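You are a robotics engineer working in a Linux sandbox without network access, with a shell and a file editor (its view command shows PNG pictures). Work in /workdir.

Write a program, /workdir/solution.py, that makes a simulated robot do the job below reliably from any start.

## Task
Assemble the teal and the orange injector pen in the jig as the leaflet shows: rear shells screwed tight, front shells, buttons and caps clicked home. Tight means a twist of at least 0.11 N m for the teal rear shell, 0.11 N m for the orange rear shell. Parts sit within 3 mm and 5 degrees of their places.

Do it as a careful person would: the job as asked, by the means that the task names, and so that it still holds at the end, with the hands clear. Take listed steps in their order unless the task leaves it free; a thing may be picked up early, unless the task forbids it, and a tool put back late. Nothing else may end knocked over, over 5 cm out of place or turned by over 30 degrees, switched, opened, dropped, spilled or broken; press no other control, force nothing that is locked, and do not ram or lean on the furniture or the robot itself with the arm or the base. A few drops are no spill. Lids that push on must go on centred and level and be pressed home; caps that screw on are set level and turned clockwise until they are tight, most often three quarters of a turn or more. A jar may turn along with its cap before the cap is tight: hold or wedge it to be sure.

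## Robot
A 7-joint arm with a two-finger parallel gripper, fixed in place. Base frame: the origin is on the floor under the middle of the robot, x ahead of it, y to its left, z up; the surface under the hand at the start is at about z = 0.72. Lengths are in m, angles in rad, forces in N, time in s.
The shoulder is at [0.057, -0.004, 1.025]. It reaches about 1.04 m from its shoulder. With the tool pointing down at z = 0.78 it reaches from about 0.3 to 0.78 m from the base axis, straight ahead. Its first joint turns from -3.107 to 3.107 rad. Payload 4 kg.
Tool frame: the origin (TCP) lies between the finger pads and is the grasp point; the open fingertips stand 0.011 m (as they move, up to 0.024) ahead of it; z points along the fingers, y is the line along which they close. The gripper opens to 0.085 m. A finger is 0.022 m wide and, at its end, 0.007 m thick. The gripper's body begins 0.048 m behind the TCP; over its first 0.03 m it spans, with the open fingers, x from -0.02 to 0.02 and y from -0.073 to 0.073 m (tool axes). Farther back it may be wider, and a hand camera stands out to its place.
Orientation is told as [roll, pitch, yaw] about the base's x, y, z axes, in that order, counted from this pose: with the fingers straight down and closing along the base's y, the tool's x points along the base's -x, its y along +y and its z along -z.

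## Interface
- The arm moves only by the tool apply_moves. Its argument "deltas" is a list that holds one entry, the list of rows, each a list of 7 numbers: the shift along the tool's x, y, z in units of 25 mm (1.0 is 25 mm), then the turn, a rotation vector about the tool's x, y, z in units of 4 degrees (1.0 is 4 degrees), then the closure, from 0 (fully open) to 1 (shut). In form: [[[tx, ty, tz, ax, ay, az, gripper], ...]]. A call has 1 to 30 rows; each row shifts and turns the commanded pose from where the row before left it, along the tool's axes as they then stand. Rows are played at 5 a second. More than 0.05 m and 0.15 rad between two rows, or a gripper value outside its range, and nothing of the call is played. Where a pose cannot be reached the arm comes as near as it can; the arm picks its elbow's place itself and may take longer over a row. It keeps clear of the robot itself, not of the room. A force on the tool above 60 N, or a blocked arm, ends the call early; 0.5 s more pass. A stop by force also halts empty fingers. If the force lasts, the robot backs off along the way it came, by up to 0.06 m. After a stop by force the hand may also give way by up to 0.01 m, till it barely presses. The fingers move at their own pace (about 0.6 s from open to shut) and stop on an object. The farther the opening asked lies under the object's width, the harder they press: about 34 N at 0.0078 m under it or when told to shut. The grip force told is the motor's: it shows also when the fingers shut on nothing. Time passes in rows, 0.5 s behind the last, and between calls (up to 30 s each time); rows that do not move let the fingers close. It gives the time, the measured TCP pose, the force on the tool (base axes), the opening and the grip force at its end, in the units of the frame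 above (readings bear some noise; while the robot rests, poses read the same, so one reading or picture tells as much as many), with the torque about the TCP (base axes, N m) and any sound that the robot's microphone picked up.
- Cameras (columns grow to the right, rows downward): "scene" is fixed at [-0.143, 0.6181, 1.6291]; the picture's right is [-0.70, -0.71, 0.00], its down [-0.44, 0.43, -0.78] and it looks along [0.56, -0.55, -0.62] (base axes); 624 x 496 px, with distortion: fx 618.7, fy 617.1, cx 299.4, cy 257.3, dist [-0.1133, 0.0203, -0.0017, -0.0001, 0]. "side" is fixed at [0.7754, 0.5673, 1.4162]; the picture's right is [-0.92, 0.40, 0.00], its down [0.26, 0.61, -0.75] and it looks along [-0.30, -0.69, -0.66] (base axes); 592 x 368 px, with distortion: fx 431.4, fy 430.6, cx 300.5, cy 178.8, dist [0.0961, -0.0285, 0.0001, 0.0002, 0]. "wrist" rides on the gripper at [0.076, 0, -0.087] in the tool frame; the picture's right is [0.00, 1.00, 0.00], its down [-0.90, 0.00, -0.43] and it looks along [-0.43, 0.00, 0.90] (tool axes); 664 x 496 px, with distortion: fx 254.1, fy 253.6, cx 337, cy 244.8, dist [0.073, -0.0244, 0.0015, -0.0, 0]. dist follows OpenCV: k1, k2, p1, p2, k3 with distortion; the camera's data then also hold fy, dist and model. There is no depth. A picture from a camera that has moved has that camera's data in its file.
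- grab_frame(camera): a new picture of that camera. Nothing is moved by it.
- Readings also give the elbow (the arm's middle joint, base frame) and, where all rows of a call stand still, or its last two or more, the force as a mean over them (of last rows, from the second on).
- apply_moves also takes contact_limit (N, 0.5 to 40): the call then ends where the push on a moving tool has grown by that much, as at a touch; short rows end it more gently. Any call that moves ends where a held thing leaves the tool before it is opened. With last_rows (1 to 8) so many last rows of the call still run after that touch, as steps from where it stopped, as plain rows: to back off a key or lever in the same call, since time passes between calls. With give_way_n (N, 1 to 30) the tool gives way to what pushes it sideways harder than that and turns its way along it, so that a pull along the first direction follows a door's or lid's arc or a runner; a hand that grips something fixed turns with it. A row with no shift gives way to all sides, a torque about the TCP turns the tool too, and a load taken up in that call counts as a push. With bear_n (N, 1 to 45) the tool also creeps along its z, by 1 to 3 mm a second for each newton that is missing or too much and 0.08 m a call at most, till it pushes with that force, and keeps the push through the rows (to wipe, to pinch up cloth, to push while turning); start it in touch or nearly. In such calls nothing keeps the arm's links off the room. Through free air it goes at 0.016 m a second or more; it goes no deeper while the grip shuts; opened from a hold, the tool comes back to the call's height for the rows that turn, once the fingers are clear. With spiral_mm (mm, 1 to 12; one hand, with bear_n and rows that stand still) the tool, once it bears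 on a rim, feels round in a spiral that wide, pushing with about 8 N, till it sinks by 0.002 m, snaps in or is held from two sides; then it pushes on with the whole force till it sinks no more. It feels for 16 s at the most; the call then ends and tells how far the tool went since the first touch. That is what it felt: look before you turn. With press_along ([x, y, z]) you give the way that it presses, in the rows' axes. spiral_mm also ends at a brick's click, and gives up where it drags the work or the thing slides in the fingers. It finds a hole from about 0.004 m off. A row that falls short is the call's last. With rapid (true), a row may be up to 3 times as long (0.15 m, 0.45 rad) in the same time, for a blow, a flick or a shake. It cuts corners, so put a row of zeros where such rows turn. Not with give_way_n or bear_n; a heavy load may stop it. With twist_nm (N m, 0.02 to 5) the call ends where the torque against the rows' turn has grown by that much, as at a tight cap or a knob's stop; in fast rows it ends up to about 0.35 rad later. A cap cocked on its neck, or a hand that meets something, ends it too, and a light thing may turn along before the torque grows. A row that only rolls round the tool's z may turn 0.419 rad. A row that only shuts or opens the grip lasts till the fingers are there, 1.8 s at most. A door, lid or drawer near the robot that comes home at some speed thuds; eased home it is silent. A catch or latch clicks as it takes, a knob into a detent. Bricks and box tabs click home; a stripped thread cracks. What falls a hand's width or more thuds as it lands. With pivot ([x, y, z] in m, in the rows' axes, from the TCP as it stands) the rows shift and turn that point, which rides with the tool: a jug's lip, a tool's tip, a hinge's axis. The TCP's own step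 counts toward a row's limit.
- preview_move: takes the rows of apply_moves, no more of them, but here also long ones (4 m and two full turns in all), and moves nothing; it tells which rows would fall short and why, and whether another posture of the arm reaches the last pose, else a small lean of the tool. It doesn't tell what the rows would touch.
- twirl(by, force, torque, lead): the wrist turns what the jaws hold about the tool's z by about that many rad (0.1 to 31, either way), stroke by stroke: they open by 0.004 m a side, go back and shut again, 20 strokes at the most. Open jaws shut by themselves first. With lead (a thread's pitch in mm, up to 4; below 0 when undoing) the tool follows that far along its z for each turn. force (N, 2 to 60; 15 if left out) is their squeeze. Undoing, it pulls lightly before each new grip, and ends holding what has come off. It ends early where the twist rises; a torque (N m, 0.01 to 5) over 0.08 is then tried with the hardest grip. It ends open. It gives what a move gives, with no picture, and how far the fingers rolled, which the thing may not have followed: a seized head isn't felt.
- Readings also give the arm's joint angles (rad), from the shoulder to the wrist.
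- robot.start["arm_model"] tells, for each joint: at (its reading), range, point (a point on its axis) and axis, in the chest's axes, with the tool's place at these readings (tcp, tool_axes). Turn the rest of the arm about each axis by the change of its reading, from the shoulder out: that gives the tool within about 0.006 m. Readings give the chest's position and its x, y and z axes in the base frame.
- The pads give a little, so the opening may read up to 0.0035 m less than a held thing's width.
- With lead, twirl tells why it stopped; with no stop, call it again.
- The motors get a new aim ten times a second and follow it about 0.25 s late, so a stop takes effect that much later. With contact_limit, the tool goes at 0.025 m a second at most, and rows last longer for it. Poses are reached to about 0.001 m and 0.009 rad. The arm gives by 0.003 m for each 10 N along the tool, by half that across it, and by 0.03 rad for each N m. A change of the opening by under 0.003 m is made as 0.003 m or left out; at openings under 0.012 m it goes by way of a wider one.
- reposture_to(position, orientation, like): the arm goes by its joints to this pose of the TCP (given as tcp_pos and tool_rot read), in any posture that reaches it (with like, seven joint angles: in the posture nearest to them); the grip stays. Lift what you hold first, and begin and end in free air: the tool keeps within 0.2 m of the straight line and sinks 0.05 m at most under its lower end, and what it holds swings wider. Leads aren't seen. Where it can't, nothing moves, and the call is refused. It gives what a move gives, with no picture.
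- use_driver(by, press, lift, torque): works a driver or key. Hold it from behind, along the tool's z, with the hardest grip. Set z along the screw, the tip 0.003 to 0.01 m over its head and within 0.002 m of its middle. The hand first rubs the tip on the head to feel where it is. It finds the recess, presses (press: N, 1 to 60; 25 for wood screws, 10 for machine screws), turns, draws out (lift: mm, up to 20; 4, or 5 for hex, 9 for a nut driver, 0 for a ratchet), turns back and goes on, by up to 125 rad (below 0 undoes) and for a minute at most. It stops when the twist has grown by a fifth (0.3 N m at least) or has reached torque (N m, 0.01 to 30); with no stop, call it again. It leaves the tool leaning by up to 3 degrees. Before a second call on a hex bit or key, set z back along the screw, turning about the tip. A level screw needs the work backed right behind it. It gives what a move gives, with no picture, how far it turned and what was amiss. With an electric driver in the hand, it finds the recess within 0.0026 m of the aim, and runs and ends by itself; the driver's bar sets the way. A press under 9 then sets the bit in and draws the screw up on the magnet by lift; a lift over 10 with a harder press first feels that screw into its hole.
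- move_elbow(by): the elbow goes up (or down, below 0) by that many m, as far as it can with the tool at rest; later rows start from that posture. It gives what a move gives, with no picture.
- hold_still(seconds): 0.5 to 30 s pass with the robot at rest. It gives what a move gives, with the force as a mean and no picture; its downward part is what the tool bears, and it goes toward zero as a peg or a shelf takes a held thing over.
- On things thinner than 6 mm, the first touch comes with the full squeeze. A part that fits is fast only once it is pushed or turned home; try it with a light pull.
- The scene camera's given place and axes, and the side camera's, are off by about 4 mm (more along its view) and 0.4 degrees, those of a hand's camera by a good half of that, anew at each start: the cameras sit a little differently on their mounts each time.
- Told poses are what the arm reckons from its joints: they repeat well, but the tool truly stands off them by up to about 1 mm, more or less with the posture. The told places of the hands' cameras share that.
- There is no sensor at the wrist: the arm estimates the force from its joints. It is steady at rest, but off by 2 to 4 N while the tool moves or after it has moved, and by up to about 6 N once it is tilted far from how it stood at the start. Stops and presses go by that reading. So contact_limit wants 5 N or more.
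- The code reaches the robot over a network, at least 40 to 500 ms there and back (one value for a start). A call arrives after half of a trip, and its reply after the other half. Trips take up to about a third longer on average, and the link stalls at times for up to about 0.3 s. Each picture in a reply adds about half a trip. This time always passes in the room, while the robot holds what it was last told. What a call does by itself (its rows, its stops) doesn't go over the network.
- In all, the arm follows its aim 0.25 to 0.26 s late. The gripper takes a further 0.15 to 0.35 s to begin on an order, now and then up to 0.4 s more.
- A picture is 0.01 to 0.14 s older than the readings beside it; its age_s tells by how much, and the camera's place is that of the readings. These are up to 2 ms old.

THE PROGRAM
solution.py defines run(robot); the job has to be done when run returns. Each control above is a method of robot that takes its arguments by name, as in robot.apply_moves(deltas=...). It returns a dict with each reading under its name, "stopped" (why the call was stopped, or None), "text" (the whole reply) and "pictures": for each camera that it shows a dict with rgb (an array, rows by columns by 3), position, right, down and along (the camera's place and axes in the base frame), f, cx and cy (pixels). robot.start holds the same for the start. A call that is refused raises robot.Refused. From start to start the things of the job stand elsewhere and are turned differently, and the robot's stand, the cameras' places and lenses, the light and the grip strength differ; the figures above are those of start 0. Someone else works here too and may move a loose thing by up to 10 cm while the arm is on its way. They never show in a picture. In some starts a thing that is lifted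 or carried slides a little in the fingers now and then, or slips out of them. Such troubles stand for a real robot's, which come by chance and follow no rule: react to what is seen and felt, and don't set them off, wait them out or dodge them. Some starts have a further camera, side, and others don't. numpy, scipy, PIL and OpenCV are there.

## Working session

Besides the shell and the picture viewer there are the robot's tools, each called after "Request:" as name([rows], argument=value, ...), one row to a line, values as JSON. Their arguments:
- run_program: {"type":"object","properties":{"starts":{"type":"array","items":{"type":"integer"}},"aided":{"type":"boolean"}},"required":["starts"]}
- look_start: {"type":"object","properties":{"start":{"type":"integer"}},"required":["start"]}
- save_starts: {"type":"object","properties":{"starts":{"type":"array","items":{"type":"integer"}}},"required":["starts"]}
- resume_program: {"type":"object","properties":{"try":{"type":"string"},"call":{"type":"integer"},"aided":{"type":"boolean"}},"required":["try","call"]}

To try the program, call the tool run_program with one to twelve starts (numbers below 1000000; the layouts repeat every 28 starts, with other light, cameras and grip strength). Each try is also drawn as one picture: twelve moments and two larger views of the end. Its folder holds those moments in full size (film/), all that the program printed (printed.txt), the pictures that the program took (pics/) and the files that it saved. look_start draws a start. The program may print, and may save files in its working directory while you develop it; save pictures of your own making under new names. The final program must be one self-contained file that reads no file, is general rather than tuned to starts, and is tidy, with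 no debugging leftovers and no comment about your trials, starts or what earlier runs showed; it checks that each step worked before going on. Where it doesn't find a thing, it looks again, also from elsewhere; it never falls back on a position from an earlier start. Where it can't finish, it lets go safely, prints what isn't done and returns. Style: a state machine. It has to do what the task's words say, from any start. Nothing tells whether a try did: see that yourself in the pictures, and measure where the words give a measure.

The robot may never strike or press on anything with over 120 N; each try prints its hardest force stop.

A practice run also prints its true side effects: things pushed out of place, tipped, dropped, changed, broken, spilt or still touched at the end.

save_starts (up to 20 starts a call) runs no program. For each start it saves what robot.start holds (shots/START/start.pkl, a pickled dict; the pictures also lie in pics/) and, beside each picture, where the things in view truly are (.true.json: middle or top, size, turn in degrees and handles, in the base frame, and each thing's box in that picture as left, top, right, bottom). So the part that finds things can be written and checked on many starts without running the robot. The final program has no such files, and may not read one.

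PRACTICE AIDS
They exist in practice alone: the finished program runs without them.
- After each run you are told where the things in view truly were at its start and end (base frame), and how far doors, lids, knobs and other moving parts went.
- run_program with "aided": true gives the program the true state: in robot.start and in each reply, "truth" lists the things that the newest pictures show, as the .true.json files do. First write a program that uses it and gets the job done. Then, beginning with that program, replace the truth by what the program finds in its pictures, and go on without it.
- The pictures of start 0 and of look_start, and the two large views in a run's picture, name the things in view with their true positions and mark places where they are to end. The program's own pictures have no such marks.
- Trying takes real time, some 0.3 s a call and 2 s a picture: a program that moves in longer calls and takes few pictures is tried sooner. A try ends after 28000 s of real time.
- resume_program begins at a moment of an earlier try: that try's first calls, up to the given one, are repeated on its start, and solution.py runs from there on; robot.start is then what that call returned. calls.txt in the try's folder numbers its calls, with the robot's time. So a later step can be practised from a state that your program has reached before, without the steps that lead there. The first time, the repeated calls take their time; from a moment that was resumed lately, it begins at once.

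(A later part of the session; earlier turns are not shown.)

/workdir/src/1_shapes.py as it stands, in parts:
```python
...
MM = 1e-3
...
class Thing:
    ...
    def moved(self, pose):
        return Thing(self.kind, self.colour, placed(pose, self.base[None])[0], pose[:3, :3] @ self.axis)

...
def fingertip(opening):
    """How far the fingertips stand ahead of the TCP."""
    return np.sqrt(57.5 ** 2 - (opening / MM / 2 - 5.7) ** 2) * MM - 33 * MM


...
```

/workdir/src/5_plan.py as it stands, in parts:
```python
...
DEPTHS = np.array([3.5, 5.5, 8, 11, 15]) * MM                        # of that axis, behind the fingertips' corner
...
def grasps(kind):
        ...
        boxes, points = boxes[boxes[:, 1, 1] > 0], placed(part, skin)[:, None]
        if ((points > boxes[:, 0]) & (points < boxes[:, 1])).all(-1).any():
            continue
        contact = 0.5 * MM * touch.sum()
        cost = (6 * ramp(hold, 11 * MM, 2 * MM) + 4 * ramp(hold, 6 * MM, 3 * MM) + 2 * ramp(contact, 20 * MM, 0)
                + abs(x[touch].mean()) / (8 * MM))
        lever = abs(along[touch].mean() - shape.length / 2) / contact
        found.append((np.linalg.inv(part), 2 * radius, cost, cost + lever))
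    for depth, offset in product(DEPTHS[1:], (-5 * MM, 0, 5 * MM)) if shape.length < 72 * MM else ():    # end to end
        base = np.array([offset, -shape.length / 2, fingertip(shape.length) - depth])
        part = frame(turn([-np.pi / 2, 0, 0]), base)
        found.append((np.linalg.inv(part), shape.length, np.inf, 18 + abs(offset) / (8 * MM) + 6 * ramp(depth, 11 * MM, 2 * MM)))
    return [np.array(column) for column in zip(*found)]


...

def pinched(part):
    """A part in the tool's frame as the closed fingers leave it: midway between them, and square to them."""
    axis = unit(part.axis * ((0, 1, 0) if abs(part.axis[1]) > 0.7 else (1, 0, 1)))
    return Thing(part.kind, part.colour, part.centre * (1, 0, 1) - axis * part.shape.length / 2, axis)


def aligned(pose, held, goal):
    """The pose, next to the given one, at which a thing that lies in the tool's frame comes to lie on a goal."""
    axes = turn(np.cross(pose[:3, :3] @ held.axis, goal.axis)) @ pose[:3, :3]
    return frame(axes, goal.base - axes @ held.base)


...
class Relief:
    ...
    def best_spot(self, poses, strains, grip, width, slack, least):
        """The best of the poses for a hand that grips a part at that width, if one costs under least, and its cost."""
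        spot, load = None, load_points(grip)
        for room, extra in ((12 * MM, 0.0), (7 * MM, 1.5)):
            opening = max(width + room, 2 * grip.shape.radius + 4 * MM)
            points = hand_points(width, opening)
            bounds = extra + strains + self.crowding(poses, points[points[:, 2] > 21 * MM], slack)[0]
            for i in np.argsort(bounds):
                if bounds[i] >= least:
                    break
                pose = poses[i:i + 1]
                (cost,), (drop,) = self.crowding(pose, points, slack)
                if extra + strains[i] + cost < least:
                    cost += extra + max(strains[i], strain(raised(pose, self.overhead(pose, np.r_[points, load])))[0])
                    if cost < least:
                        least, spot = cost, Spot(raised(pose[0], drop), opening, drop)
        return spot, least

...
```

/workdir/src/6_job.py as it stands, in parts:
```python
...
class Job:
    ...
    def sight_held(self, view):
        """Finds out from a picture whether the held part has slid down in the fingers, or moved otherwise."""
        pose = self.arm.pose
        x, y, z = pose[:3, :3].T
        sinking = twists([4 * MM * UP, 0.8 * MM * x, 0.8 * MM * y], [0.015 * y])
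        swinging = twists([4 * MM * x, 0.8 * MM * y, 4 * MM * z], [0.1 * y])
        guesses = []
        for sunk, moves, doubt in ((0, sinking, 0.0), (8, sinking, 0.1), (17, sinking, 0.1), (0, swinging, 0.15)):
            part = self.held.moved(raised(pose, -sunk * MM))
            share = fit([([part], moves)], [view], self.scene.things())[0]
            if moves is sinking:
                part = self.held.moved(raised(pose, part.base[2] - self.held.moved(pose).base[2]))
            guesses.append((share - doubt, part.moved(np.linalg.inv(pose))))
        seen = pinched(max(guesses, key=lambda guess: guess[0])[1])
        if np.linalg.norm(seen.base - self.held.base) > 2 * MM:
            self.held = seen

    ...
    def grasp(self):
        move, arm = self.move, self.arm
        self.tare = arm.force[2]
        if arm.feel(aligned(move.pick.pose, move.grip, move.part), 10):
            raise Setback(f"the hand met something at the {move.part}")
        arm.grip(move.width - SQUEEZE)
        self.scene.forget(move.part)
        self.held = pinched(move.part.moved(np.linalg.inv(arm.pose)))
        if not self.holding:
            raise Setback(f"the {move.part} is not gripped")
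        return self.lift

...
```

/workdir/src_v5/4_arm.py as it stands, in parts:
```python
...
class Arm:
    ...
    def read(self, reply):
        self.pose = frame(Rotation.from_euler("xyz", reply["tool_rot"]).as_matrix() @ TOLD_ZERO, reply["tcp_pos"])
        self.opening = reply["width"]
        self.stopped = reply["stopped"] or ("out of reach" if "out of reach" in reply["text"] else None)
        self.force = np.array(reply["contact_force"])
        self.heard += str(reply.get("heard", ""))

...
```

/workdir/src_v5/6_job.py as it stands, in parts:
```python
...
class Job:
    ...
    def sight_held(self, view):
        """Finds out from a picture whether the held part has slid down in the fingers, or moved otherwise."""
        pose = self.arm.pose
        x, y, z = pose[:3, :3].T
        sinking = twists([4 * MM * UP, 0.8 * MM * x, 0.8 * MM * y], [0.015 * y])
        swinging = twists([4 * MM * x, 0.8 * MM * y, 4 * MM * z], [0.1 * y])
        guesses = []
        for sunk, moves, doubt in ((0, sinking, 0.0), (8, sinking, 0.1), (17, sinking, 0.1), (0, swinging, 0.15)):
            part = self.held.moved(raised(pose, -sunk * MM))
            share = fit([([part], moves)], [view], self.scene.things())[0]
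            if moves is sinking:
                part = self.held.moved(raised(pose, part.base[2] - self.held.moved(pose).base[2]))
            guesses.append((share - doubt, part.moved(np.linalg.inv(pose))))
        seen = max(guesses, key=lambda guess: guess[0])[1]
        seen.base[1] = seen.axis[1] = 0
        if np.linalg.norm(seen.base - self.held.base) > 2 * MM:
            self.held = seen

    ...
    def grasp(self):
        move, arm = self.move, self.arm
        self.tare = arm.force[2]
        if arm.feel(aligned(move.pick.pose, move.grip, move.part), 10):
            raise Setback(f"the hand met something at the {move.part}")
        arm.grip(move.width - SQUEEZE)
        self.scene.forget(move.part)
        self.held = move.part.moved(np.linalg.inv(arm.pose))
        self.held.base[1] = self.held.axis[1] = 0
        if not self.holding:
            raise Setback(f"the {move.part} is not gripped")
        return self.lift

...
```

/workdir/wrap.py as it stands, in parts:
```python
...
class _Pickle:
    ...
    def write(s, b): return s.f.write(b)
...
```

```bash
cd /workdir && cat dry4.py dry5.py build.sh wrap.py
```

```text
# planner on synthetic scatterings of the six free parts
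from dry import *
POOL=[]
for n in range(28):
    S=true_scene(n); j=S.plates[2].middle
    POOL+=[p.centre[:2]-j for p in S.loose if p.kind in('syringe','plunger rod','spring')]
def make(seed):
    rng=np.random.default_rng(seed); n=int(rng.integers(28)); S=true_scene(n); j=S.plates[2].middle
    try: S.clutter=pickle.load(open(f'v/clut{n}.pkl','rb'))
    except Exception: pass
    free=[p for p in S.loose if p.kind in('syringe','plunger rod','spring')]; S.loose=[p for p in S.loose if p not in free]
    for p in free:
        R=Relief(S)
        while True:
            xy=j+POOL[rng.integers(len(POOL))]+rng.normal(0,.025,2); z=floor_at(xy,S.plates)
            if min(abs(pl.outside(xy)) for pl in S.plates)<.012 or np.linalg.norm(xy)>.9: continue
            if rng.random()<.08:
                ax=level(np.array(rng.uniform(0,7))); q=Thing(p.kind,p.colour,np.r_[xy,z+p.shape.radius]-ax*p.shape.length/2,ax)
            else: q=Thing(p.kind,p.colour,np.r_[xy,z],UP.copy())
            i,k=np.int32((q.skin(3*MM)[:,:2]-AREA[0])/MM).T
            if R.heights[i,k,1].max()<z+MM: break
        S.loose.append(q)
    return n,S
def run_one(seed):
    cv2.setNumThreads(1); n,S=make(seed); out=[]; t0=time.process_time(); S.cramped=[p for p in S.loose if p.upright and shut_in(S,p)]
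    for kind in PARTS:
        for col in COLOURS:
            seat=S.seat(kind,col)
            if kind=='rear shell': seat.base=seat.base+6*MM*UP
            for k in range(12):
                m=next_move(S,seat)
                if m is None: return f'{seed} ({n}) NO MOVE for {seat} '+'; '.join(f'{p} {(p.centre*1e3).round()} {p.axis.round(1)}' for p in S.loose if p.name==seat.name or not p.upright)
                S.forget(m.part)
                if m.goal is seat: S.pens[col].append(S.seat(kind,col)); break
                S.loose.append(m.goal); out.append(('park ' if m.goal.upright else 'lay ')+m.part.kind[:6]+(' END' if abs(m.grip.axis[1])>.5 else ''))
            else: return f'{seed} ({n}) LOOP '+'; '.join(out)
    return f'{seed} ({n}) ok {time.process_time()-t0:.0f}s '+'; '.join(out)
if __name__=='__main__':
    from multiprocessing import Pool
    with Pool(2) as P:
        for r in P.imap(run_one,eval(sys.argv[1])): print(r,flush=True)
# cost of taking each standing part now (alone on the table) and when its turn comes
from dry4 import *
from copy import copy
from multiprocessing import Pool
def costs(S):
    out=[]
    for p in S.loose:
        d=min(np.linalg.norm((p.centre-q.centre)[:2]) for q in S.nests.values())
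        if not p.upright or d>.2: continue
        L=copy(S); L.loose=[]; t0=time.process_time(); a=Relief(L).plan(p,p)
        L.pens={c:[S.seat(k,c) for k in PARTS[:PARTS.index(p.kind)+1]] for c in COLOURS}; b=Relief(L).plan(p,p)
        out.append((round((b.cost if b else 99)-(a.cost if a else 99),1),round(a.cost,1) if a else 99,p.kind,round(d*1e3),bool(d<55*MM+SEATS[p.kind]/4),round(np.linalg.norm(p.centre[:2]),2),round(time.process_time()-t0,1)))
    return out
def one(n):
    cv2.setNumThreads(1)
    if n>=100: return [x+(n,) for x in costs(make(n-100)[1])]
    S=true_scene(n)
    try: S.clutter=pickle.load(open(f'v/clut{n}.pkl','rb'))
    except Exception: pass
    return [x+(n,) for x in costs(S)]
if __name__=='__main__':
    with Pool(2) as P: R=sum(P.map(one,list(range(28))+[102,179,191]),[])
    print(len(R),'time',sum(r[6] for r in R)/31)
    for r in sorted(R,reverse=True):
        if r[0]>1 and not r[4]: print(*r)
    print('already parked:',sorted(float(r[0]) for r in R if r[4]))
#!/bin/sh
cd /workdir; if [ "$1" = final ]; then cat src/*.py > solution.py; else cat src/*.py wrap.py $1 > solution.py; fi; python3 -c "import ast;ast.parse(open('solution.py').read())"


# ======== dev wrapper ========
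import pickle as _pk, time as _time, copy as _copy
_LIMIT = 1900
_T = {'t': 0, 't0': 0, 'n': 0, 'pic': 0, 'truth': [], 'state': ''}
_NAMES = {'syringe': 'labelled syringe', 'spring': 'drive spring'}
def _r(v, k=1e3, d=1): return np.round(np.asarray(v, float) * k, d).tolist()
def _true(th):
    nm = ((th.colour + ' ') if th.colour else '') + _NAMES.get(th.kind, th.kind)
    c = [t for t in _T['truth'] if t['name'] == nm]
    if not c: return ''
    t = min(c, key=lambda t: np.linalg.norm(np.array(t['centre']) - th.centre))
    return f"true-est {_r(np.array(t['centre']) - th.centre)} tilt {t['tilt']} yaw {t['yaw']}"
class _Robot:
    def __init__(s, r): s.r = r; s.start = r.start; s.Refused = r.Refused
    def __getattr__(s, name):
        def call(**kw):
            if _T['t'] - _T['t0'] > _LIMIT or _T['n'] > 2000: raise RuntimeError('watchdog')
            rep = getattr(s.r, name)(**kw); _T['n'] += 1
            if 'truth' in rep and name == 'grab_frame': _T['truth'] = rep['truth']
            if 'time' in rep: _T['t'] = rep['time']
            opts = {k: v for k, v in kw.items() if k not in ('deltas', 'camera', 'press_along')}
            if name != 'grab_frame' and (opts or rep['stopped'] or rep.get('heard') or len(kw['deltas'][0]) == 1):
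                print(f"      call {_T['n']} t {_T['t']} rows {len(kw.get('deltas', [[]])[0])} {opts if name == 'apply_moves' else name} p {_r(rep['tcp_pos'])} F {rep['contact_force']} Mz {rep['moment'][2]} w {_r(rep['width'])} ff {rep['finger_force']} {rep.get('heard', '')} {(rep['stopped'] or '')[:110]}")
            return rep
        return call
def _wrap(cls, name, after):
    f = getattr(cls, name)
    def g(self, *a, **k):
        out = f(self, *a, **k); after(self, out, *a); return out
    g.__name__ = name; setattr(cls, name, g)
def _state(name):
    f = getattr(Job, name)
    def g(self):
        _T['state'] = name
        print(f"{name} [call {_T['n']} t {_T['t']} cpu {_time.process_time():.0f}] {self.todo[0] if self.todo and name == 'choose' else ''}")
        out = f(self)
        if name == 'choose' and out and out.__name__ == 'approach':
            m = self.move; a, b = stance_of(np.array([m.pick.pose, m.place.pose]))
            print(f"   {m.part} at {_r(m.part.centre, d=0)} ax {_r(m.part.axis, 1, 2)} -> {_r(m.goal.base, d=0)} ax {_r(m.goal.axis, 1, 2)} tilt {np.degrees(np.arctan2(m.grip.axis[0], -m.grip.axis[2])):.0f} base {_r(m.grip.base, d=0)} room {_r([m.pick.opening - m.width, m.place.opening - m.width], d=0)} drop {_r(m.place.drop)} pick {_r(a[3:], 1, 2)} place {_r(b[3:], 1, 2)}")
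        if name == 'lift': print(f'   load {self.tare - self.arm.force[2]:.1f}')
        if name == 'survey':
            print('   mount', _r(self.scene.mount), 'missing', self.scene.missing(), 'posts', len(self.scene.posts))
            for p in self.scene.loose: print('    ', p, _r(p.centre, d=0), _r(p.axis, 1, 2))
        return out
    g.__name__ = name; setattr(Job, name, g)
for _n, _f in list(vars(Job).items()):
    if callable(_f) and _f.__code__.co_argcount == 1 and _n not in ('__init__', 'run', 'look', 'body', 'seat', 'home', 'let_go', 'step_done'): _state(_n)
def _looked(arm, view, *a):
    _T['pic'] += 1; j = _T['job']; S = j.scene
    _pk.dump(dict(state=_T['state'], call=_T['n'], pose=arm.pose, opening=arm.opening, eye=view.told_eye, mount=S.mount, plates=S.plates, posts=S.posts, loose=S.loose, nests=S.nests, pens=S.pens, held=j.held, move=j.move, todo=j.todo, truth=_T['truth']) | {'v': 1}, _Pickle(f"ctx/{_T['pic']:03d}.pkl"))
class _Pickle:
    def __init__(s, path): s.f = open(path, 'wb', buffering=0)
    def write(s, b): return s.f.write(b)
def _plain(o):
    if isinstance(o, (Thing, Plate, Move, Spot)): return (type(o).__name__, {k: _plain(v) for k, v in vars(o).items()})
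    if isinstance(o, list): return [_plain(v) for v in o]
    if isinstance(o, dict): return {k: _plain(v) for k, v in o.items()}
    return o
def _looked(arm, view, *a):
    _T['pic'] += 1; j = _T['job']; S = j.scene
    with open('ctx.pkl', 'ab') as f:
        _pk.dump(_plain(dict(pic=_T['pic'], state=_T['state'], call=_T['n'], pose=arm.pose, opening=arm.opening, eye=view.told_eye, mount=S.mount, plates=S.plates, posts=S.posts, loose=S.loose, nests=S.nests, pens=S.pens, held=j.held, move=j.move, todo=j.todo, truth=_T['truth'])), f)
_wrap(Arm, 'look', _looked)
def _recognised(s, out, th, views, *a):
    if _T['state'] == 'survey': return
    more = ''
    if _T['state'] == 'check' and _T['job'].mounting and th.kind != 'safety cap':
        nxt = s.seat(PARTS[PARTS.index(th.kind) + 1], _T['job'].todo[0][1]); nxt.base += (nxt.kind == 'rear shell') * THREAD * UP; o = s.things()
        more = f"absent {nxt.kind[:6]} {s.rate(nxt, views, [v.without(o) for v in views], o, SINKING):.2f} dz {(th.base[2] - _T['job'].move.goal.base[2]) * 1e3:.1f}"
    print(f"   pic {_T['pic']} recognise {th} {out:.2f} base {_r(th.base)} {_true(th)} {more}")
_wrap(Scene, 'recognise', _recognised)
_wrap(Job, 'sight_held', lambda j, out, *a: print(f"   pic {_T['pic']} held now {_r(j.held.base - j.move.grip.base)} {_true(j.held.moved(j.arm.pose))}"))
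_wrap(Job, 'sight_pen', lambda j, out, v: print(f"   pic {_T['pic']} pen {_r(j.nest.base[:2])} " + ' | '.join(_true(p) for p in j.pen if p.kind[-5:] == 'shell')))
_wrap(Job, 'touch', lambda j, out, *a: print(f"   touch {out * 1e3:.1f}"))
_taper = taper
def taper(*a):
    out = _taper(*a); print(f"   taper {out * 1e3:.2f} axis {_r(a[0].axis, 1, 2)} views {len(a[1])}"); return out
def _probe(arm, out, poses, *a):
    if len(poses) and _T['truth']:
        T = arm.robot.r.grab_frame(camera='scene')['truth']; c = _T['job'].todo[0][1]
        g = {t['name'].split()[1]: t for t in T if t['name'].startswith(c)}
        if 'rear' in g and 'front' in g: print('      probe rear z', g['rear']['centre'][2], 'yaw', g['rear']['yaw'], 'front', g['front']['yaw'], 'rel', (g['rear']['yaw'] - g['front']['yaw'] + 180) % 360 - 180, 'tilt', g['rear']['tilt'])
_wrap(Arm, 'bear', _probe)
def run(robot):
    import traceback
    import signal
    cv2.setNumThreads(1); _T['t0'] = _T['t'] = robot.start['time']
    def _cpu(*a): raise RuntimeError('cpu watchdog')
    try: signal.signal(signal.SIGPROF, _cpu); signal.setitimer(signal.ITIMER_PROF, 800)
    except Exception as e: print('no timer', e)
    _T['job'] = job = Job(_Robot(robot))
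    try: job.run()
    except Exception: print(traceback.format_exc())
    print('END', _T['t'], 'cpu', _time.process_time(), '\n' * 3000)
```

```bash
cd /workdir && sed -i 's/points\[points\[:, 2\] > 21 \* MM\]/points[points[:, 2] > fingertip(opening) - 3 * MM]/' src/5_plan.py && grep -n "fingertip(opening) - 3" src/5_plan.py && cat dry.py | head -40; time OMP_NUM_THREADS=1 python3 dry4.py 'range(120)' > o1.txt 2>&1; grep -v " ok " o1.txt; grep END o1.txt
```

```text
161:            bounds = extra + strains + self.crowding(poses, points[points[:, 2] > fingertip(opening) - 3 * MM], slack)[0]
from dev import *
import itertools
RACK=None
def true_scene(n):
    T=true_things(truth(n)); S=Scene()
    for t in T:
        if t.tilt>45:
            c=t.centre; t.axis=level(np.radians(t.yaw-90.)); t.base=c-t.axis*t.shape.length/2
    S.loose=T
    for col in COLOURS:
        P={t.kind:t.centre[:2] for t in T if t.colour==col}; best=None
        items=[(np.array(p)*MM,P[k]) for p,_,k in TRAY_PLACES if k]
        for (a,A),(b,B) in itertools.combinations(items,2):
            for m in (1,-1):
                f=np.array([1,m]); h=np.arctan2(*(B-A)[::-1])-np.arctan2(*((b-a)*f)[::-1]); pl=Plate(np.zeros(2),h,TRAY_HALF); pl.middle=A-pl.place(a*f)
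                e=sum(min(np.linalg.norm(pl.place(x*f)-X),.005) for x,X in items)
                if best is None or e<best[0]: best=(e,pl)
        S.plates.append(best[1])
    j=np.array(pickle.load(open('/workdir/jigs.pkl','rb'))[n]); S.plates.append(Plate(j,np.pi/2,JIG_HALF))
    S.nests={c:Thing('nest',c,np.r_[j+(0,dy),PLATE],UP) for c,dy in zip(COLOURS,(.045,-.045))}
    S.set_posts(); xy=grid(CLUTTER_CELL); S.table=(xy[...,0]>.27)&(xy[...,1]<.47)
    return S
if __name__=='__main__':
    far=[]
    for n in range(28):
        S=true_scene(n); out=[]
        for p in S.loose:
            d=min(np.linalg.norm(p.centre[:2]-q.base[:2]) for q in S.nests.values())
            if d<.08: out.append(f'{p.kind[:7]} {d*1e3:.0f}' + (' on' if p.base[2]>.725 else ''))
            far.append((round(min(pl.outside(p.centre[:2]) for pl in S.plates),3),n,p.kind,round(np.linalg.norm(p.centre[:2]),3)))
        print(n,out)
    print(sorted(far)[-6:]); print(sorted(far,key=lambda f:f[3])[-6:])
Still running in the background as job /tmp/bash_jobs.1000/562dc25d4c98 (pid 10669).
```

```bash
cd /workdir && cat /tmp/bash_jobs.1000/562dc25d4c98/stdout | tail -12; cat /tmp/bash_jobs.1000/562dc25d4c98/stderr; awk '{print $4}' o1.txt | tr -d s | sort -n | tail -3
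```

```text
    far=[]
    for n in range(28):
        S=true_scene(n); out=[]
        for p in S.loose:
            d=min(np.linalg.norm(p.centre[:2]-q.base[:2]) for q in S.nests.values())
            if d<.08: out.append(f'{p.kind[:7]} {d*1e3:.0f}' + (' on' if p.base[2]>.725 else ''))
            far.append((round(min(pl.outside(p.centre[:2]) for pl in S.plates),3),n,p.kind,round(np.linalg.norm(p.centre[:2]),3)))
        print(n,out)
    print(sorted(far)[-6:]); print(sorted(far,key=lambda f:f[3])[-6:])
35 (2) NO MOVE for spring spring [ 746. -114.  728.] [ 0.2 -1.   0. ]
38 (6) NO MOVE for teal syringe teal syringe [ 655. -349.  730.] [ 0.9 -0.4  0. ]
76 (15) ok 16s lay plunge END; park plunge

real	14m42.224s
user	28m30.285s
sys	0m23.340s
27
28
101
```

```bash
cd /workdir && python3 - <<'E'
import re
p='src/5_plan.py'; s=open(p).read()
a=s.index("    for depth, offset in product(DEPTHS[1:]"); b=s.index("    return [np.array(column) for column in zip(*found)]")
s=s[:a]+s[b:]
a=s.index("def pinched(part):"); b=s.index("def aligned(")
s=s[:a]+s[b:]
s=s.replace("points[points[:, 2] > fingertip(opening) - 3 * MM]","points[points[:, 2] > 21 * MM]")
open(p,'w').write(s)
p='src/6_job.py'; s=open(p).read()
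s=s.replace("""        seen = pinched(max(guesses, key=lambda guess: guess[0])[1])
""","""        seen = max(guesses, key=lambda guess: guess[0])[1]
        seen.base[1] = seen.axis[1] = 0
""")
s=s.replace("""        self.held = pinched(move.part.moved(np.linalg.inv(arm.pose)))
""","""        self.held = move.part.moved(np.linalg.inv(arm.pose))
        self.held.base[1] = self.held.axis[1] = 0
""")
open(p,'w').write(s)
E
diff -r src_v5 src; cat src/2_vision.py
```

```text
diff -r src_v5/1_shapes.py src/1_shapes.py
7a8
> from copy import copy
diff -r src_v5/3_scene.py src/3_scene.py
116a117
>         self.cramped = []                   # the loose parts that the growing pens would shut in
diff -r src_v5/5_plan.py src/5_plan.py
163,164c163,164
<     def plan(self, part, goal, slack=0.0):
<         """The best way to take a part and to bring it to a goal, or None."""
---
>     def plan(self, part, goal, slack=0.0, least=np.inf):
>         """The best way to take a part and to bring it to a goal, if one costs under least; else None."""
171c171
<         least, move = np.inf, None
---
>         move = None
230a231,242
> def distance(part, *others):
>     return min(np.linalg.norm((part.centre - other.centre)[:2]) for other in others)
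> 
> 
> def shut_in(scene, part):
>     """Whether the growing pens would leave no easy way to take a part when its turn comes."""
>     gap, later = distance(part, *scene.nests.values()), copy(scene)
>     later.loose = []
>     later.pens = {colour: [scene.seat(kind, colour) for kind in PARTS[:PARTS.index(part.kind) + 1]] for colour in COLOURS}
>     return gap < 55 * MM + SEATS[part.kind] / 4 or (gap < 0.16 and not Relief(later).plan(part, part, least=12))
> 
> 
234,242c246,250
<     Parts that have fallen over, or that a growing pen would shut in, are stood on a free place first."""
<     def distance(part, *others):
<         return min(np.linalg.norm((part.centre - other.centre)[:2]) for other in others)
< 
<     awkward = [part for part in scene.loose
<                if not part.upright or distance(part, *scene.nests.values()) < 55 * MM + SEATS[part.kind] / 4]
<     parts = awkward or [part for part in scene.loose if part.name == seat.name]
<     parts.sort(key=lambda part: distance(part, seat))
<     for goal in (None,) if awkward else (seat, None):
---
>     Parts that have fallen over, or that the pens would shut in, are stood on a free place first."""
>     loose = sorted(scene.loose, key=lambda part: distance(part, seat))
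>     awkward = [part for part in loose if not part.upright or part in scene.cramped]
>     due = [part for part in loose if part.name == seat.name and part not in awkward]
>     for parts, goal in ((awkward, None), (due, seat), (due, None)):
247c255
<             around = [other for other in scene.loose if other is not part and distance(other, part, goal or part) < 0.12]
---
>             around = [other for other in loose if other is not part and distance(other, part, goal or part) < 0.12]
diff -r src_v5/6_job.py src/6_job.py
184a185
>         scene.cramped = [part for part in scene.loose if part.upright and shut_in(scene, part)]


# ---------------------------------------------------------------- pictures

def packed(share):
    """A map of shares from 0 to 1 as bytes."""
    return np.uint8(share * 255.9)


def sample(image, pixels):
    """A byte map's values, from 0 to 1, at pixels (column, row) of any array shape; 0 outside the picture."""
    flat = pixels.reshape(-1, 2).astype(np.float32)
    padded = np.concatenate([flat, np.zeros((1024 - len(flat) % 1024, 2), np.float32)]).reshape(-1, 1024, 2)
    values = cv2.remap(image, padded, None, cv2.INTER_LINEAR).reshape(-1, *image.shape[2:])
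    return values[:len(flat)].reshape(pixels.shape[:-1] + image.shape[2:]) / np.float32(255)


@lru_cache(4)
def pixel_rays(size, lens):
    """The way that each pixel looks, in the camera's axes."""
    pixels = np.stack(np.meshgrid(np.arange(size[1]), np.arange(size[0])), -1).reshape(-1, 1, 2).astype(float)
    matrix = np.array([[lens[0], 0, lens[2]], [0, lens[1], lens[3]], [0, 0, 1]])
    flat = cv2.undistortPoints(pixels, matrix, np.array(lens[4:])).reshape(*size, 2)
    return at_height(flat, 1.0).astype(np.float32)


class View:
    """A picture of the hand camera, with maps of what each pixel looks like."""

    def __init__(self, picture, pose, opening, mount):
        self.told_eye = np.array(picture["position"], float)
        self.told_axes = np.array([picture["right"], picture["down"], picture["along"]], float)
        self.lens = (picture["f"], picture.get("fy", picture["f"]), picture["cx"], picture["cy"],
                     *picture.get("dist", [0.0] * 5))
        self.remount(mount)
        self.image = cv2.GaussianBlur(np.asarray(picture["rgb"], np.uint8), (0, 0), 0.6)
        self.rays = pixel_rays(self.image.shape[:2], self.lens)
        self.clear = self.beside_hand(pose[:3, 3], pose[:3, :3], opening)
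        self.classify()

    def remount(self, mount):
        """Corrects the told place of the camera by a shift and a turn in its own axes."""
        self.eye = self.told_eye + mount[:3] @ self.told_axes
        self.axes = turn(-mount[3:]) @ self.told_axes

    def project(self, points):
        fx, fy, cx, cy, k1, k2, p1, p2, k3 = self.lens
        seen = (points - self.eye) @ self.axes.T
        depth = np.maximum(seen[..., 2], 1e-3)
        x, y = np.clip(seen[..., 0] / depth, -1.6, 1.6), np.clip(seen[..., 1] / depth, -1.25, 1.25)
        r2 = x * x + y * y
        q = np.minimum(r2, 2.7)
        k = 1 + q * (k1 + q * (k2 + q * k3))
        return np.stack([(x * k + 2 * p1 * x * y + p2 * (r2 + 2 * x * x)) * fx + cx,
                         (y * k + 2 * p2 * x * y + p1 * (r2 + 2 * y * y)) * fy + cy], -1)

    def beside_hand(self, tcp, tool, opening):
        """A map of the pixels that the hand does not hide."""
        ways = self.rays[::2, ::2] @ (self.axes @ tool).astype(np.float32) + np.float32(1e-7)
        eye = (self.eye - tcp) @ tool
        hidden = np.zeros(ways.shape[:2], bool)
        for box in hand_boxes(opening)[:-4]:
            a, b = ((corner - eye).astype(np.float32) / ways for corner in box)
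            hidden |= np.maximum(np.minimum(a, b).max(-1), 0) < np.maximum(a, b).min(-1)
        clear = cv2.resize(packed(~hidden), self.image.shape[1::-1], interpolation=cv2.INTER_NEAREST)
        return cv2.erode(clear, disc(2.5), borderValue=0)

    def classify(self):
        """Tells colours by how they differ from the green of the table, which takes out light and colour cast."""
        image = self.image + np.float32(3)
        red, green, blue = np.moveaxis(image, -1, 0)
        greenish = (red * blue < 0.84 * green ** 2) & (np.minimum(red, blue) > 0.55 * green) & (green > 70) & (self.clear > 0)
        self.table = np.median(image[greenish], 0) if greenish.sum() > 500 else np.float32([130, 165, 145])
        red, light, blue = np.moveaxis(image / self.table, -1, 0)
        warmth, blueness = np.log(red / light), np.log(blue / light)
        grey = ramp(warmth, 0.05, 0.13) * ramp(warmth - blueness, 0.6, 0.3)
        self.looks = {
            "teal": packed(ramp(light - red, 0.08, 0.24)),
            "orange": packed(ramp(red - blue, 0.35, 0.7)),
            "table": packed(ramp(np.hypot(warmth, blueness), 0.11, 0.06) * ramp(light, 0.35, 0.5)),
            "grey": packed(grey),
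            "dark": packed(grey * ramp(light, 0.7, 0.55)),
        }

    def ground(self, z):
        """Where each pixel's ray meets a level plane."""
        ways = self.rays @ self.axes.astype(np.float32)
        return self.eye[:2] + ways[..., :2] * ((z - self.eye[2]) / np.minimum(ways[..., 2], -1e-3))[..., None]

    def know_plates(self, plates):
        """Tells grey and white things from the trays and the jig behind them."""
        ground, grey = self.ground(PLATE), self.looks["grey"] / np.float32(255)
        light = (self.image[..., 1] + np.float32(3)) / self.table[1]
        pale, self.bare = grey * ramp(light, 0.3, 0.45), self.looks["table"]
        for plate in plates:
            outside = plate.outside(ground)
            on = (outside < 0) & (self.clear > 0) & (grey > 0.5)
            if on.sum() > 50:
                shade = np.median(light[on])
                unlike = ramp(light / shade, *((0.92, 0.78) if shade > 0.7 else (1.25, 1.6)))
                pale = np.where(outside < 1.5 * MM, grey * unlike, pale)
                self.bare = np.where(on, packed(1 - unlike), self.bare)
        self.looks["pale"] = packed(pale)
        self.looks["wire"] = packed(ramp(cv2.GaussianBlur(pale, (0, 0), 1.0), 0.1, 0.6))

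    def shows(self, points, things):
        """Which points on the first of the things neither the hand nor one of the things hides."""
        shown = sample(self.clear, self.project(points)) > 0.99
        bands = np.concatenate([thing.bands for thing in things if thing is things[0] or not thing.shape.hole])
        bands[:, :3] += 0.15 * MM * bands[:, 3:6]
        bands[:, 6:] -= (0.3 * MM, 0.2 * MM)
        enter, leave = pierce(points[shown], self.eye - points[shown], bands)
        shown[shown] = ~((enter < 1) & (leave > 0)).any(1)
        return shown

    def without(self, things, margin=0.7 * MM):
        """A map of the pixels that neither the hand nor one of the things takes up."""
        free = self.clear.copy()
        for thing in things:
            if (thing.centre - self.eye) @ self.axes[2] < 0.03:
                continue
            for pixels in map(self.project, thing.hulls(margin)):
                if thing.shape.hole:
                    for loop in (pixels[:16], (pixels[:16] + pixels[16:]) / 2, pixels[16:]):
                        cv2.polylines(free, [np.int32(loop.round())], True, 0, 4)
                else:
                    cv2.fillConvexPoly(free, cv2.convexHull(np.int32(pixels.round())), 0)
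        return free


def mosaic(views, values, xy, z):
    """The mean over the views of one map each, at places on a level plane."""
    total = weight = 0
    for view, value in zip(views, values):
        pixels = view.project(at_height(xy, z))
        near = sample(view.clear, pixels) / ((xy - view.eye[:2]) ** 2).sum(-1).clip(0.03) ** 2
        total, weight = total + near * sample(value, pixels), weight + near
    return np.float32(total / (weight + 1))


# ---------------------------------------------------------------- matching by colour

SLANTS = 36     # directions of view, from along a thing's axis to against it, that have a stencil each


@lru_cache(None)
def stencils(kind, count=48):
    """For each slant, points that cover the thing's picture and as many around it, with the look they stand for.

    The points are given as (toward the camera, sideways, along the axis) from the thing's centre."""
    shape = SHAPES[kind]
    bands = Thing(kind, None, -UP * shape.length / 2, UP).bands
    is_hue = np.array([look == "hue" for look in shape.looks])
    known = np.array([look is not None for look in shape.looks])
    points, hues, weights = [], [], []
    for slant in np.linspace(0, np.pi, SLANTS + 1):
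        eye = 0.25 * np.array([np.sin(slant), 0, np.cos(slant)])
        u, v = np.meshgrid(np.arange(-56, 57) * MM, np.arange(-26, 27) * MM)
        ways = (u[..., None] * np.cross(unit(eye), (0, 1, 0)) + v[..., None] * (0, 1, 0) - eye).reshape(-1, 3)
        enter, _ = pierce(np.tile(eye, (len(ways), 1)), ways, bands)
        band, depth = enter.argmin(1), enter.min(1)
        hit = np.isfinite(depth)
        gap, label = cv2.distanceTransformWithLabels(np.uint8(~hit).reshape(u.shape), cv2.DIST_L2, 5,
                                                     labelType=cv2.DIST_LABEL_PIXEL)
        nearest = np.flatnonzero(hit)[label.ravel() - 1]
        spots = eye + ways * depth[nearest, None]
        solid = np.hypot(spots[:, 0], spots[:, 1]) >= shape.hole
        inside = np.flatnonzero(hit & known[band] & solid)
        around = np.flatnonzero((gap.ravel() > 2) & (gap.ravel() < 5) & known[band[nearest]])
        share = len(inside) / max((hit & solid).sum(), 1)
        inside, around = (x if len(x) else np.zeros(1, int) for x in (inside, around))
        order = np.random.default_rng(0).permutation
        chosen = np.r_[np.resize(order(inside), count), np.resize(order(around), count)]
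        points.append(spots[chosen])
        hues.append(is_hue[band[nearest[chosen]]])
        weights.append(min(1.0, 2 * share))
    return np.float32(points), np.array(hues), np.array(weights)


def likeness(kind, colour, centres, axes, views, frees):
    """How well a thing at each of many poses explains the pictures (1 at best), and how many views' worth saw it."""
    points, hues, weights = stencils(kind)
    half = points.shape[1] // 2
    plain = "wire" if "wire" in SHAPES[kind].looks else "pale"
    sums, seen = np.zeros((len(centres), 2)), np.zeros((len(centres), 2))
    for view, free in zip(views, frees):
        pixels = view.project(centres)
        index = np.flatnonzero((abs(pixels / view.clear.shape[::-1] - 0.5) < 0.5).all(1))
        if not len(index):
            continue
        axis, to_eye = axes[index], view.eye - centres[index]
        cos = (unit(to_eye) * axis).sum(1)
        out = unit(unit(to_eye) - cos[:, None] * axis)
        slant = np.round(np.arccos(cos.clip(-1, 1)) / np.pi * SLANTS).astype(int)
        frame = np.float32(np.stack([out, np.cross(axis, out), axis], 1))
        pixels = view.project(points[slant] @ frame + centres[index, None])
        maps = sample(cv2.merge([view.looks[plain], view.looks[colour or plain], free]), pixels)
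        weight = maps[..., 2] * (weights[slant] * ramp(np.linalg.norm(to_eye, axis=1), 0.6, 0.35))[:, None]
        value = np.where(hues[slant], maps[..., 1], maps[..., 0])
        sums[index] += (weight * value).reshape(-1, 2, half).mean(2)
        seen[index] += weight.reshape(-1, 2, half).mean(2)
    return (sums[:, 0] + 0.03) / (seen[:, 0] + 0.1) - sums[:, 1] / (seen[:, 1] + 0.02), seen[:, 0]


def match_colours(thing, views, frees, moves):
    """Moves a thing, by the twists that are open to it, to where its colours match the pictures best."""
    moves = moves[moves.any(1)]
    for size in (1, 1, 0.5, 0.25):
        steps = np.array(list(product((-size, 0, size), repeat=len(moves)))) @ moves
        match, _ = likeness(*thing.name, thing.centre + steps[:, :3], turn(steps[:, 3:]) @ thing.axis, views, frees)
        weights = np.exp((match - match.max()) / 0.02)
        thing.shift(weights @ steps / weights.sum())


def gape(cup, views, others):
    """Above 0 if the upper end of a cup looks open, a darker hollow in a bright rim, or its lower end closed."""
    (u, v), t = across(cup.axis), np.arange(120)[:, None]
    spots = np.sqrt(t / len(t)) * cup.shape.radius * (np.cos(2.4 * t) * u + np.sin(2.4 * t) * v)
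    total = 0.0
    for view, end in product(nearest_views(views, cup.centre), (1, -1)):
        middle = cup.centre + end * cup.axis * cup.shape.length / 2
        facing, pixels = end * unit(view.eye - middle) @ cup.axis, view.project(middle + spots)
        if facing > 0.4 and view.shows(middle + spots, [cup, *others]).mean() > 0.9:
            light = sample(view.image, pixels).max(1) * (sample(view.looks[cup.colour], pixels) > 0.3)
            total += end * facing * np.clip(0.87 - np.median(light[:50]) / (np.percentile(light, 88) + 0.01), -0.13, 0.13)
    return total


# ---------------------------------------------------------------- fitting to edges

def edge_points(view, thing, others):
    """The points of a thing's outline that a view can show, with their tangents."""
    points, tangents = thing.outline(view.eye)
    shown = view.shows(points, [thing, *others])
    return points[shown], tangents[shown]


def edges_near(view, points, tangents, reach):
    """For outline points: how their pixels move with them across the outline, and the offsets and strengths of edges."""
    pixels = view.project(points)
    slopes = np.stack([view.project(points + 1e-5 * way) - pixels for way in np.eye(3)], -1) / 1e-5
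    along = np.einsum("nij,nj->ni", slopes, tangents)
    normal = unit(along[:, ::-1] * (-1, 1))
    steps = np.arange(-reach - 1.5, reach + 1.51, 0.5)
    profile = sample(view.image, pixels[:, None] + steps[:, None] * normal[:, None])
    change = np.linalg.norm(profile[:, 4:] - profile[:, :-4], axis=2)
    a, b, c = change[:, :-2], change[:, 1:-1], change[:, 2:]
    offsets = steps[3:-3] + 0.25 * (a - c) / np.minimum(a - 2 * b + c, -1e-8)
    peak = (b > a) & (b >= c)
    size = np.minimum(np.linalg.norm(along, axis=1) * MM, 1.5)
    return np.einsum("nij,ni->nj", slopes, normal), offsets * peak, peak * b * b / (b * b + 0.08 ** 2), size


def fit(loose, views, others=(), mount=None, blurs=(3, 2, 1.3, 0.9, 0.6, 0.5)):
    """Moves things till their outlines lie on the edges in the pictures, and gives the share that does, for each.

    loose holds (things, moves): the rows of moves are the twists that these things may make together, each as
    long as is likely. A mount that is passed in is corrected along with them."""
    ends = np.cumsum([0 if mount is None else 6] + [len(moves) for _, moves in loose])
    spread = np.array([3 * MM] * 3 + [0.005] * 3)
    state = np.zeros(ends[-1])
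    if mount is not None:
        state[:6] = mount / spread
    members = [(i, thing, moves) for i, (things, moves) in enumerate(loose) for thing in things]
    everything = [thing for _, thing, _ in members] + list(others)
    for blur in blurs:
        rows, found, owners = [], [], []
        for view in views:
            for i, thing, moves in members:
                near = [t for t in everything if t is not thing and np.linalg.norm(t.centre - thing.centre) < 0.15]
                points, tangents = edge_points(view, thing, near)
                if not len(points):
                    continue
                pull, *edges = edges_near(view, points, tangents, np.ceil(2.5 * blur))
                row = np.zeros((len(points), len(state)))
                row[:, ends[i]:ends[i + 1]] = np.c_[pull, np.cross(points - thing.centre, pull)] @ moves.T
                if mount is not None:
                    row[:, :6] = -np.c_[pull @ view.axes.T, np.cross(points - view.eye, pull) @ view.axes.T] * spread
                rows.append(row)
                found.append(edges)
                owners.append(np.full(len(points), i))
        if not rows:
            return np.zeros(len(loose))
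        rows, owners = np.concatenate(rows), np.concatenate(owners)
        offsets, strengths, sizes = (np.concatenate(column) for column in zip(*found))
        step = np.zeros(len(state))
        for _ in range(8):
            votes = strengths * np.exp(-0.5 * ((offsets - (rows @ step)[:, None]) / blur) ** 2)
            support = votes.sum(1)
            aim = (votes * offsets).sum(1) / (support + 1e-9)
            weighted = rows.T * (sizes * support / (support + 0.3) / (4 * blur ** 2 + 1))
            step = np.linalg.solve(weighted @ rows + np.eye(len(state)), weighted @ aim - state)
        state += step
        for i, thing, moves in members:
            thing.shift(step[ends[i]:ends[i + 1]] @ moves)
        if mount is not None:
            mount[:] = state[:6] * spread
            for view in views:
                view.remount(mount)
    return np.bincount(owners, sizes * support.clip(0, 1), len(loose)) / (np.bincount(owners, sizes, len(loose)) + 3)


def taper(rod, views, others):
    """How much thicker a rod's lower stem looks than its upper one."""
    total = weight = 0.0
    for view in views:
        points, tangents = edge_points(view, rod, others)
        along = (points - rod.centre) @ rod.axis
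        out = unit(points - rod.centre - along[:, None] * rod.axis)
        side = np.sign(np.cross(out, view.eye - points) @ rod.axis)
        stem = (abs(tangents @ rod.axis) > 0.9) & (abs(abs(along) - 17 * MM) < 9 * MM)
        flanks = [stem & (np.sign(along) == end) & (side == s) for end in (-1, 1) for s in (-1, 1)]
        if min(flank.sum() for flank in flanks) > 3:
            pull, offsets, strengths, _ = edges_near(view, points, tangents, 2)
            best = np.arange(len(points)), (strengths * np.exp(-offsets ** 2 / 3)).argmax(1)
            scale = (pull * out).sum(1)
            trust = min((strengths[best] * scale ** 2)[flank].sum() for flank in flanks)
            total += trust * np.dot([np.median(offsets[best][flank] / scale[flank]) for flank in flanks], (1, 1, -1, -1))
            weight += trust
    return total / (weight + 1)


def twists(shifts=(), turns=()):
    """Moves for fit, from shifts and turns."""
    return np.array([np.r_[s, 0, 0, 0] for s in shifts] + [np.r_[0, 0, 0, t] for t in turns]).reshape(-1, 6)


SLIDING = twists(4 * MM * np.eye(3)[:2])    # for a thing that stands on something
SINKING = twists(np.diag([1, 1, 4]) * MM)   # for a part in a pen
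```

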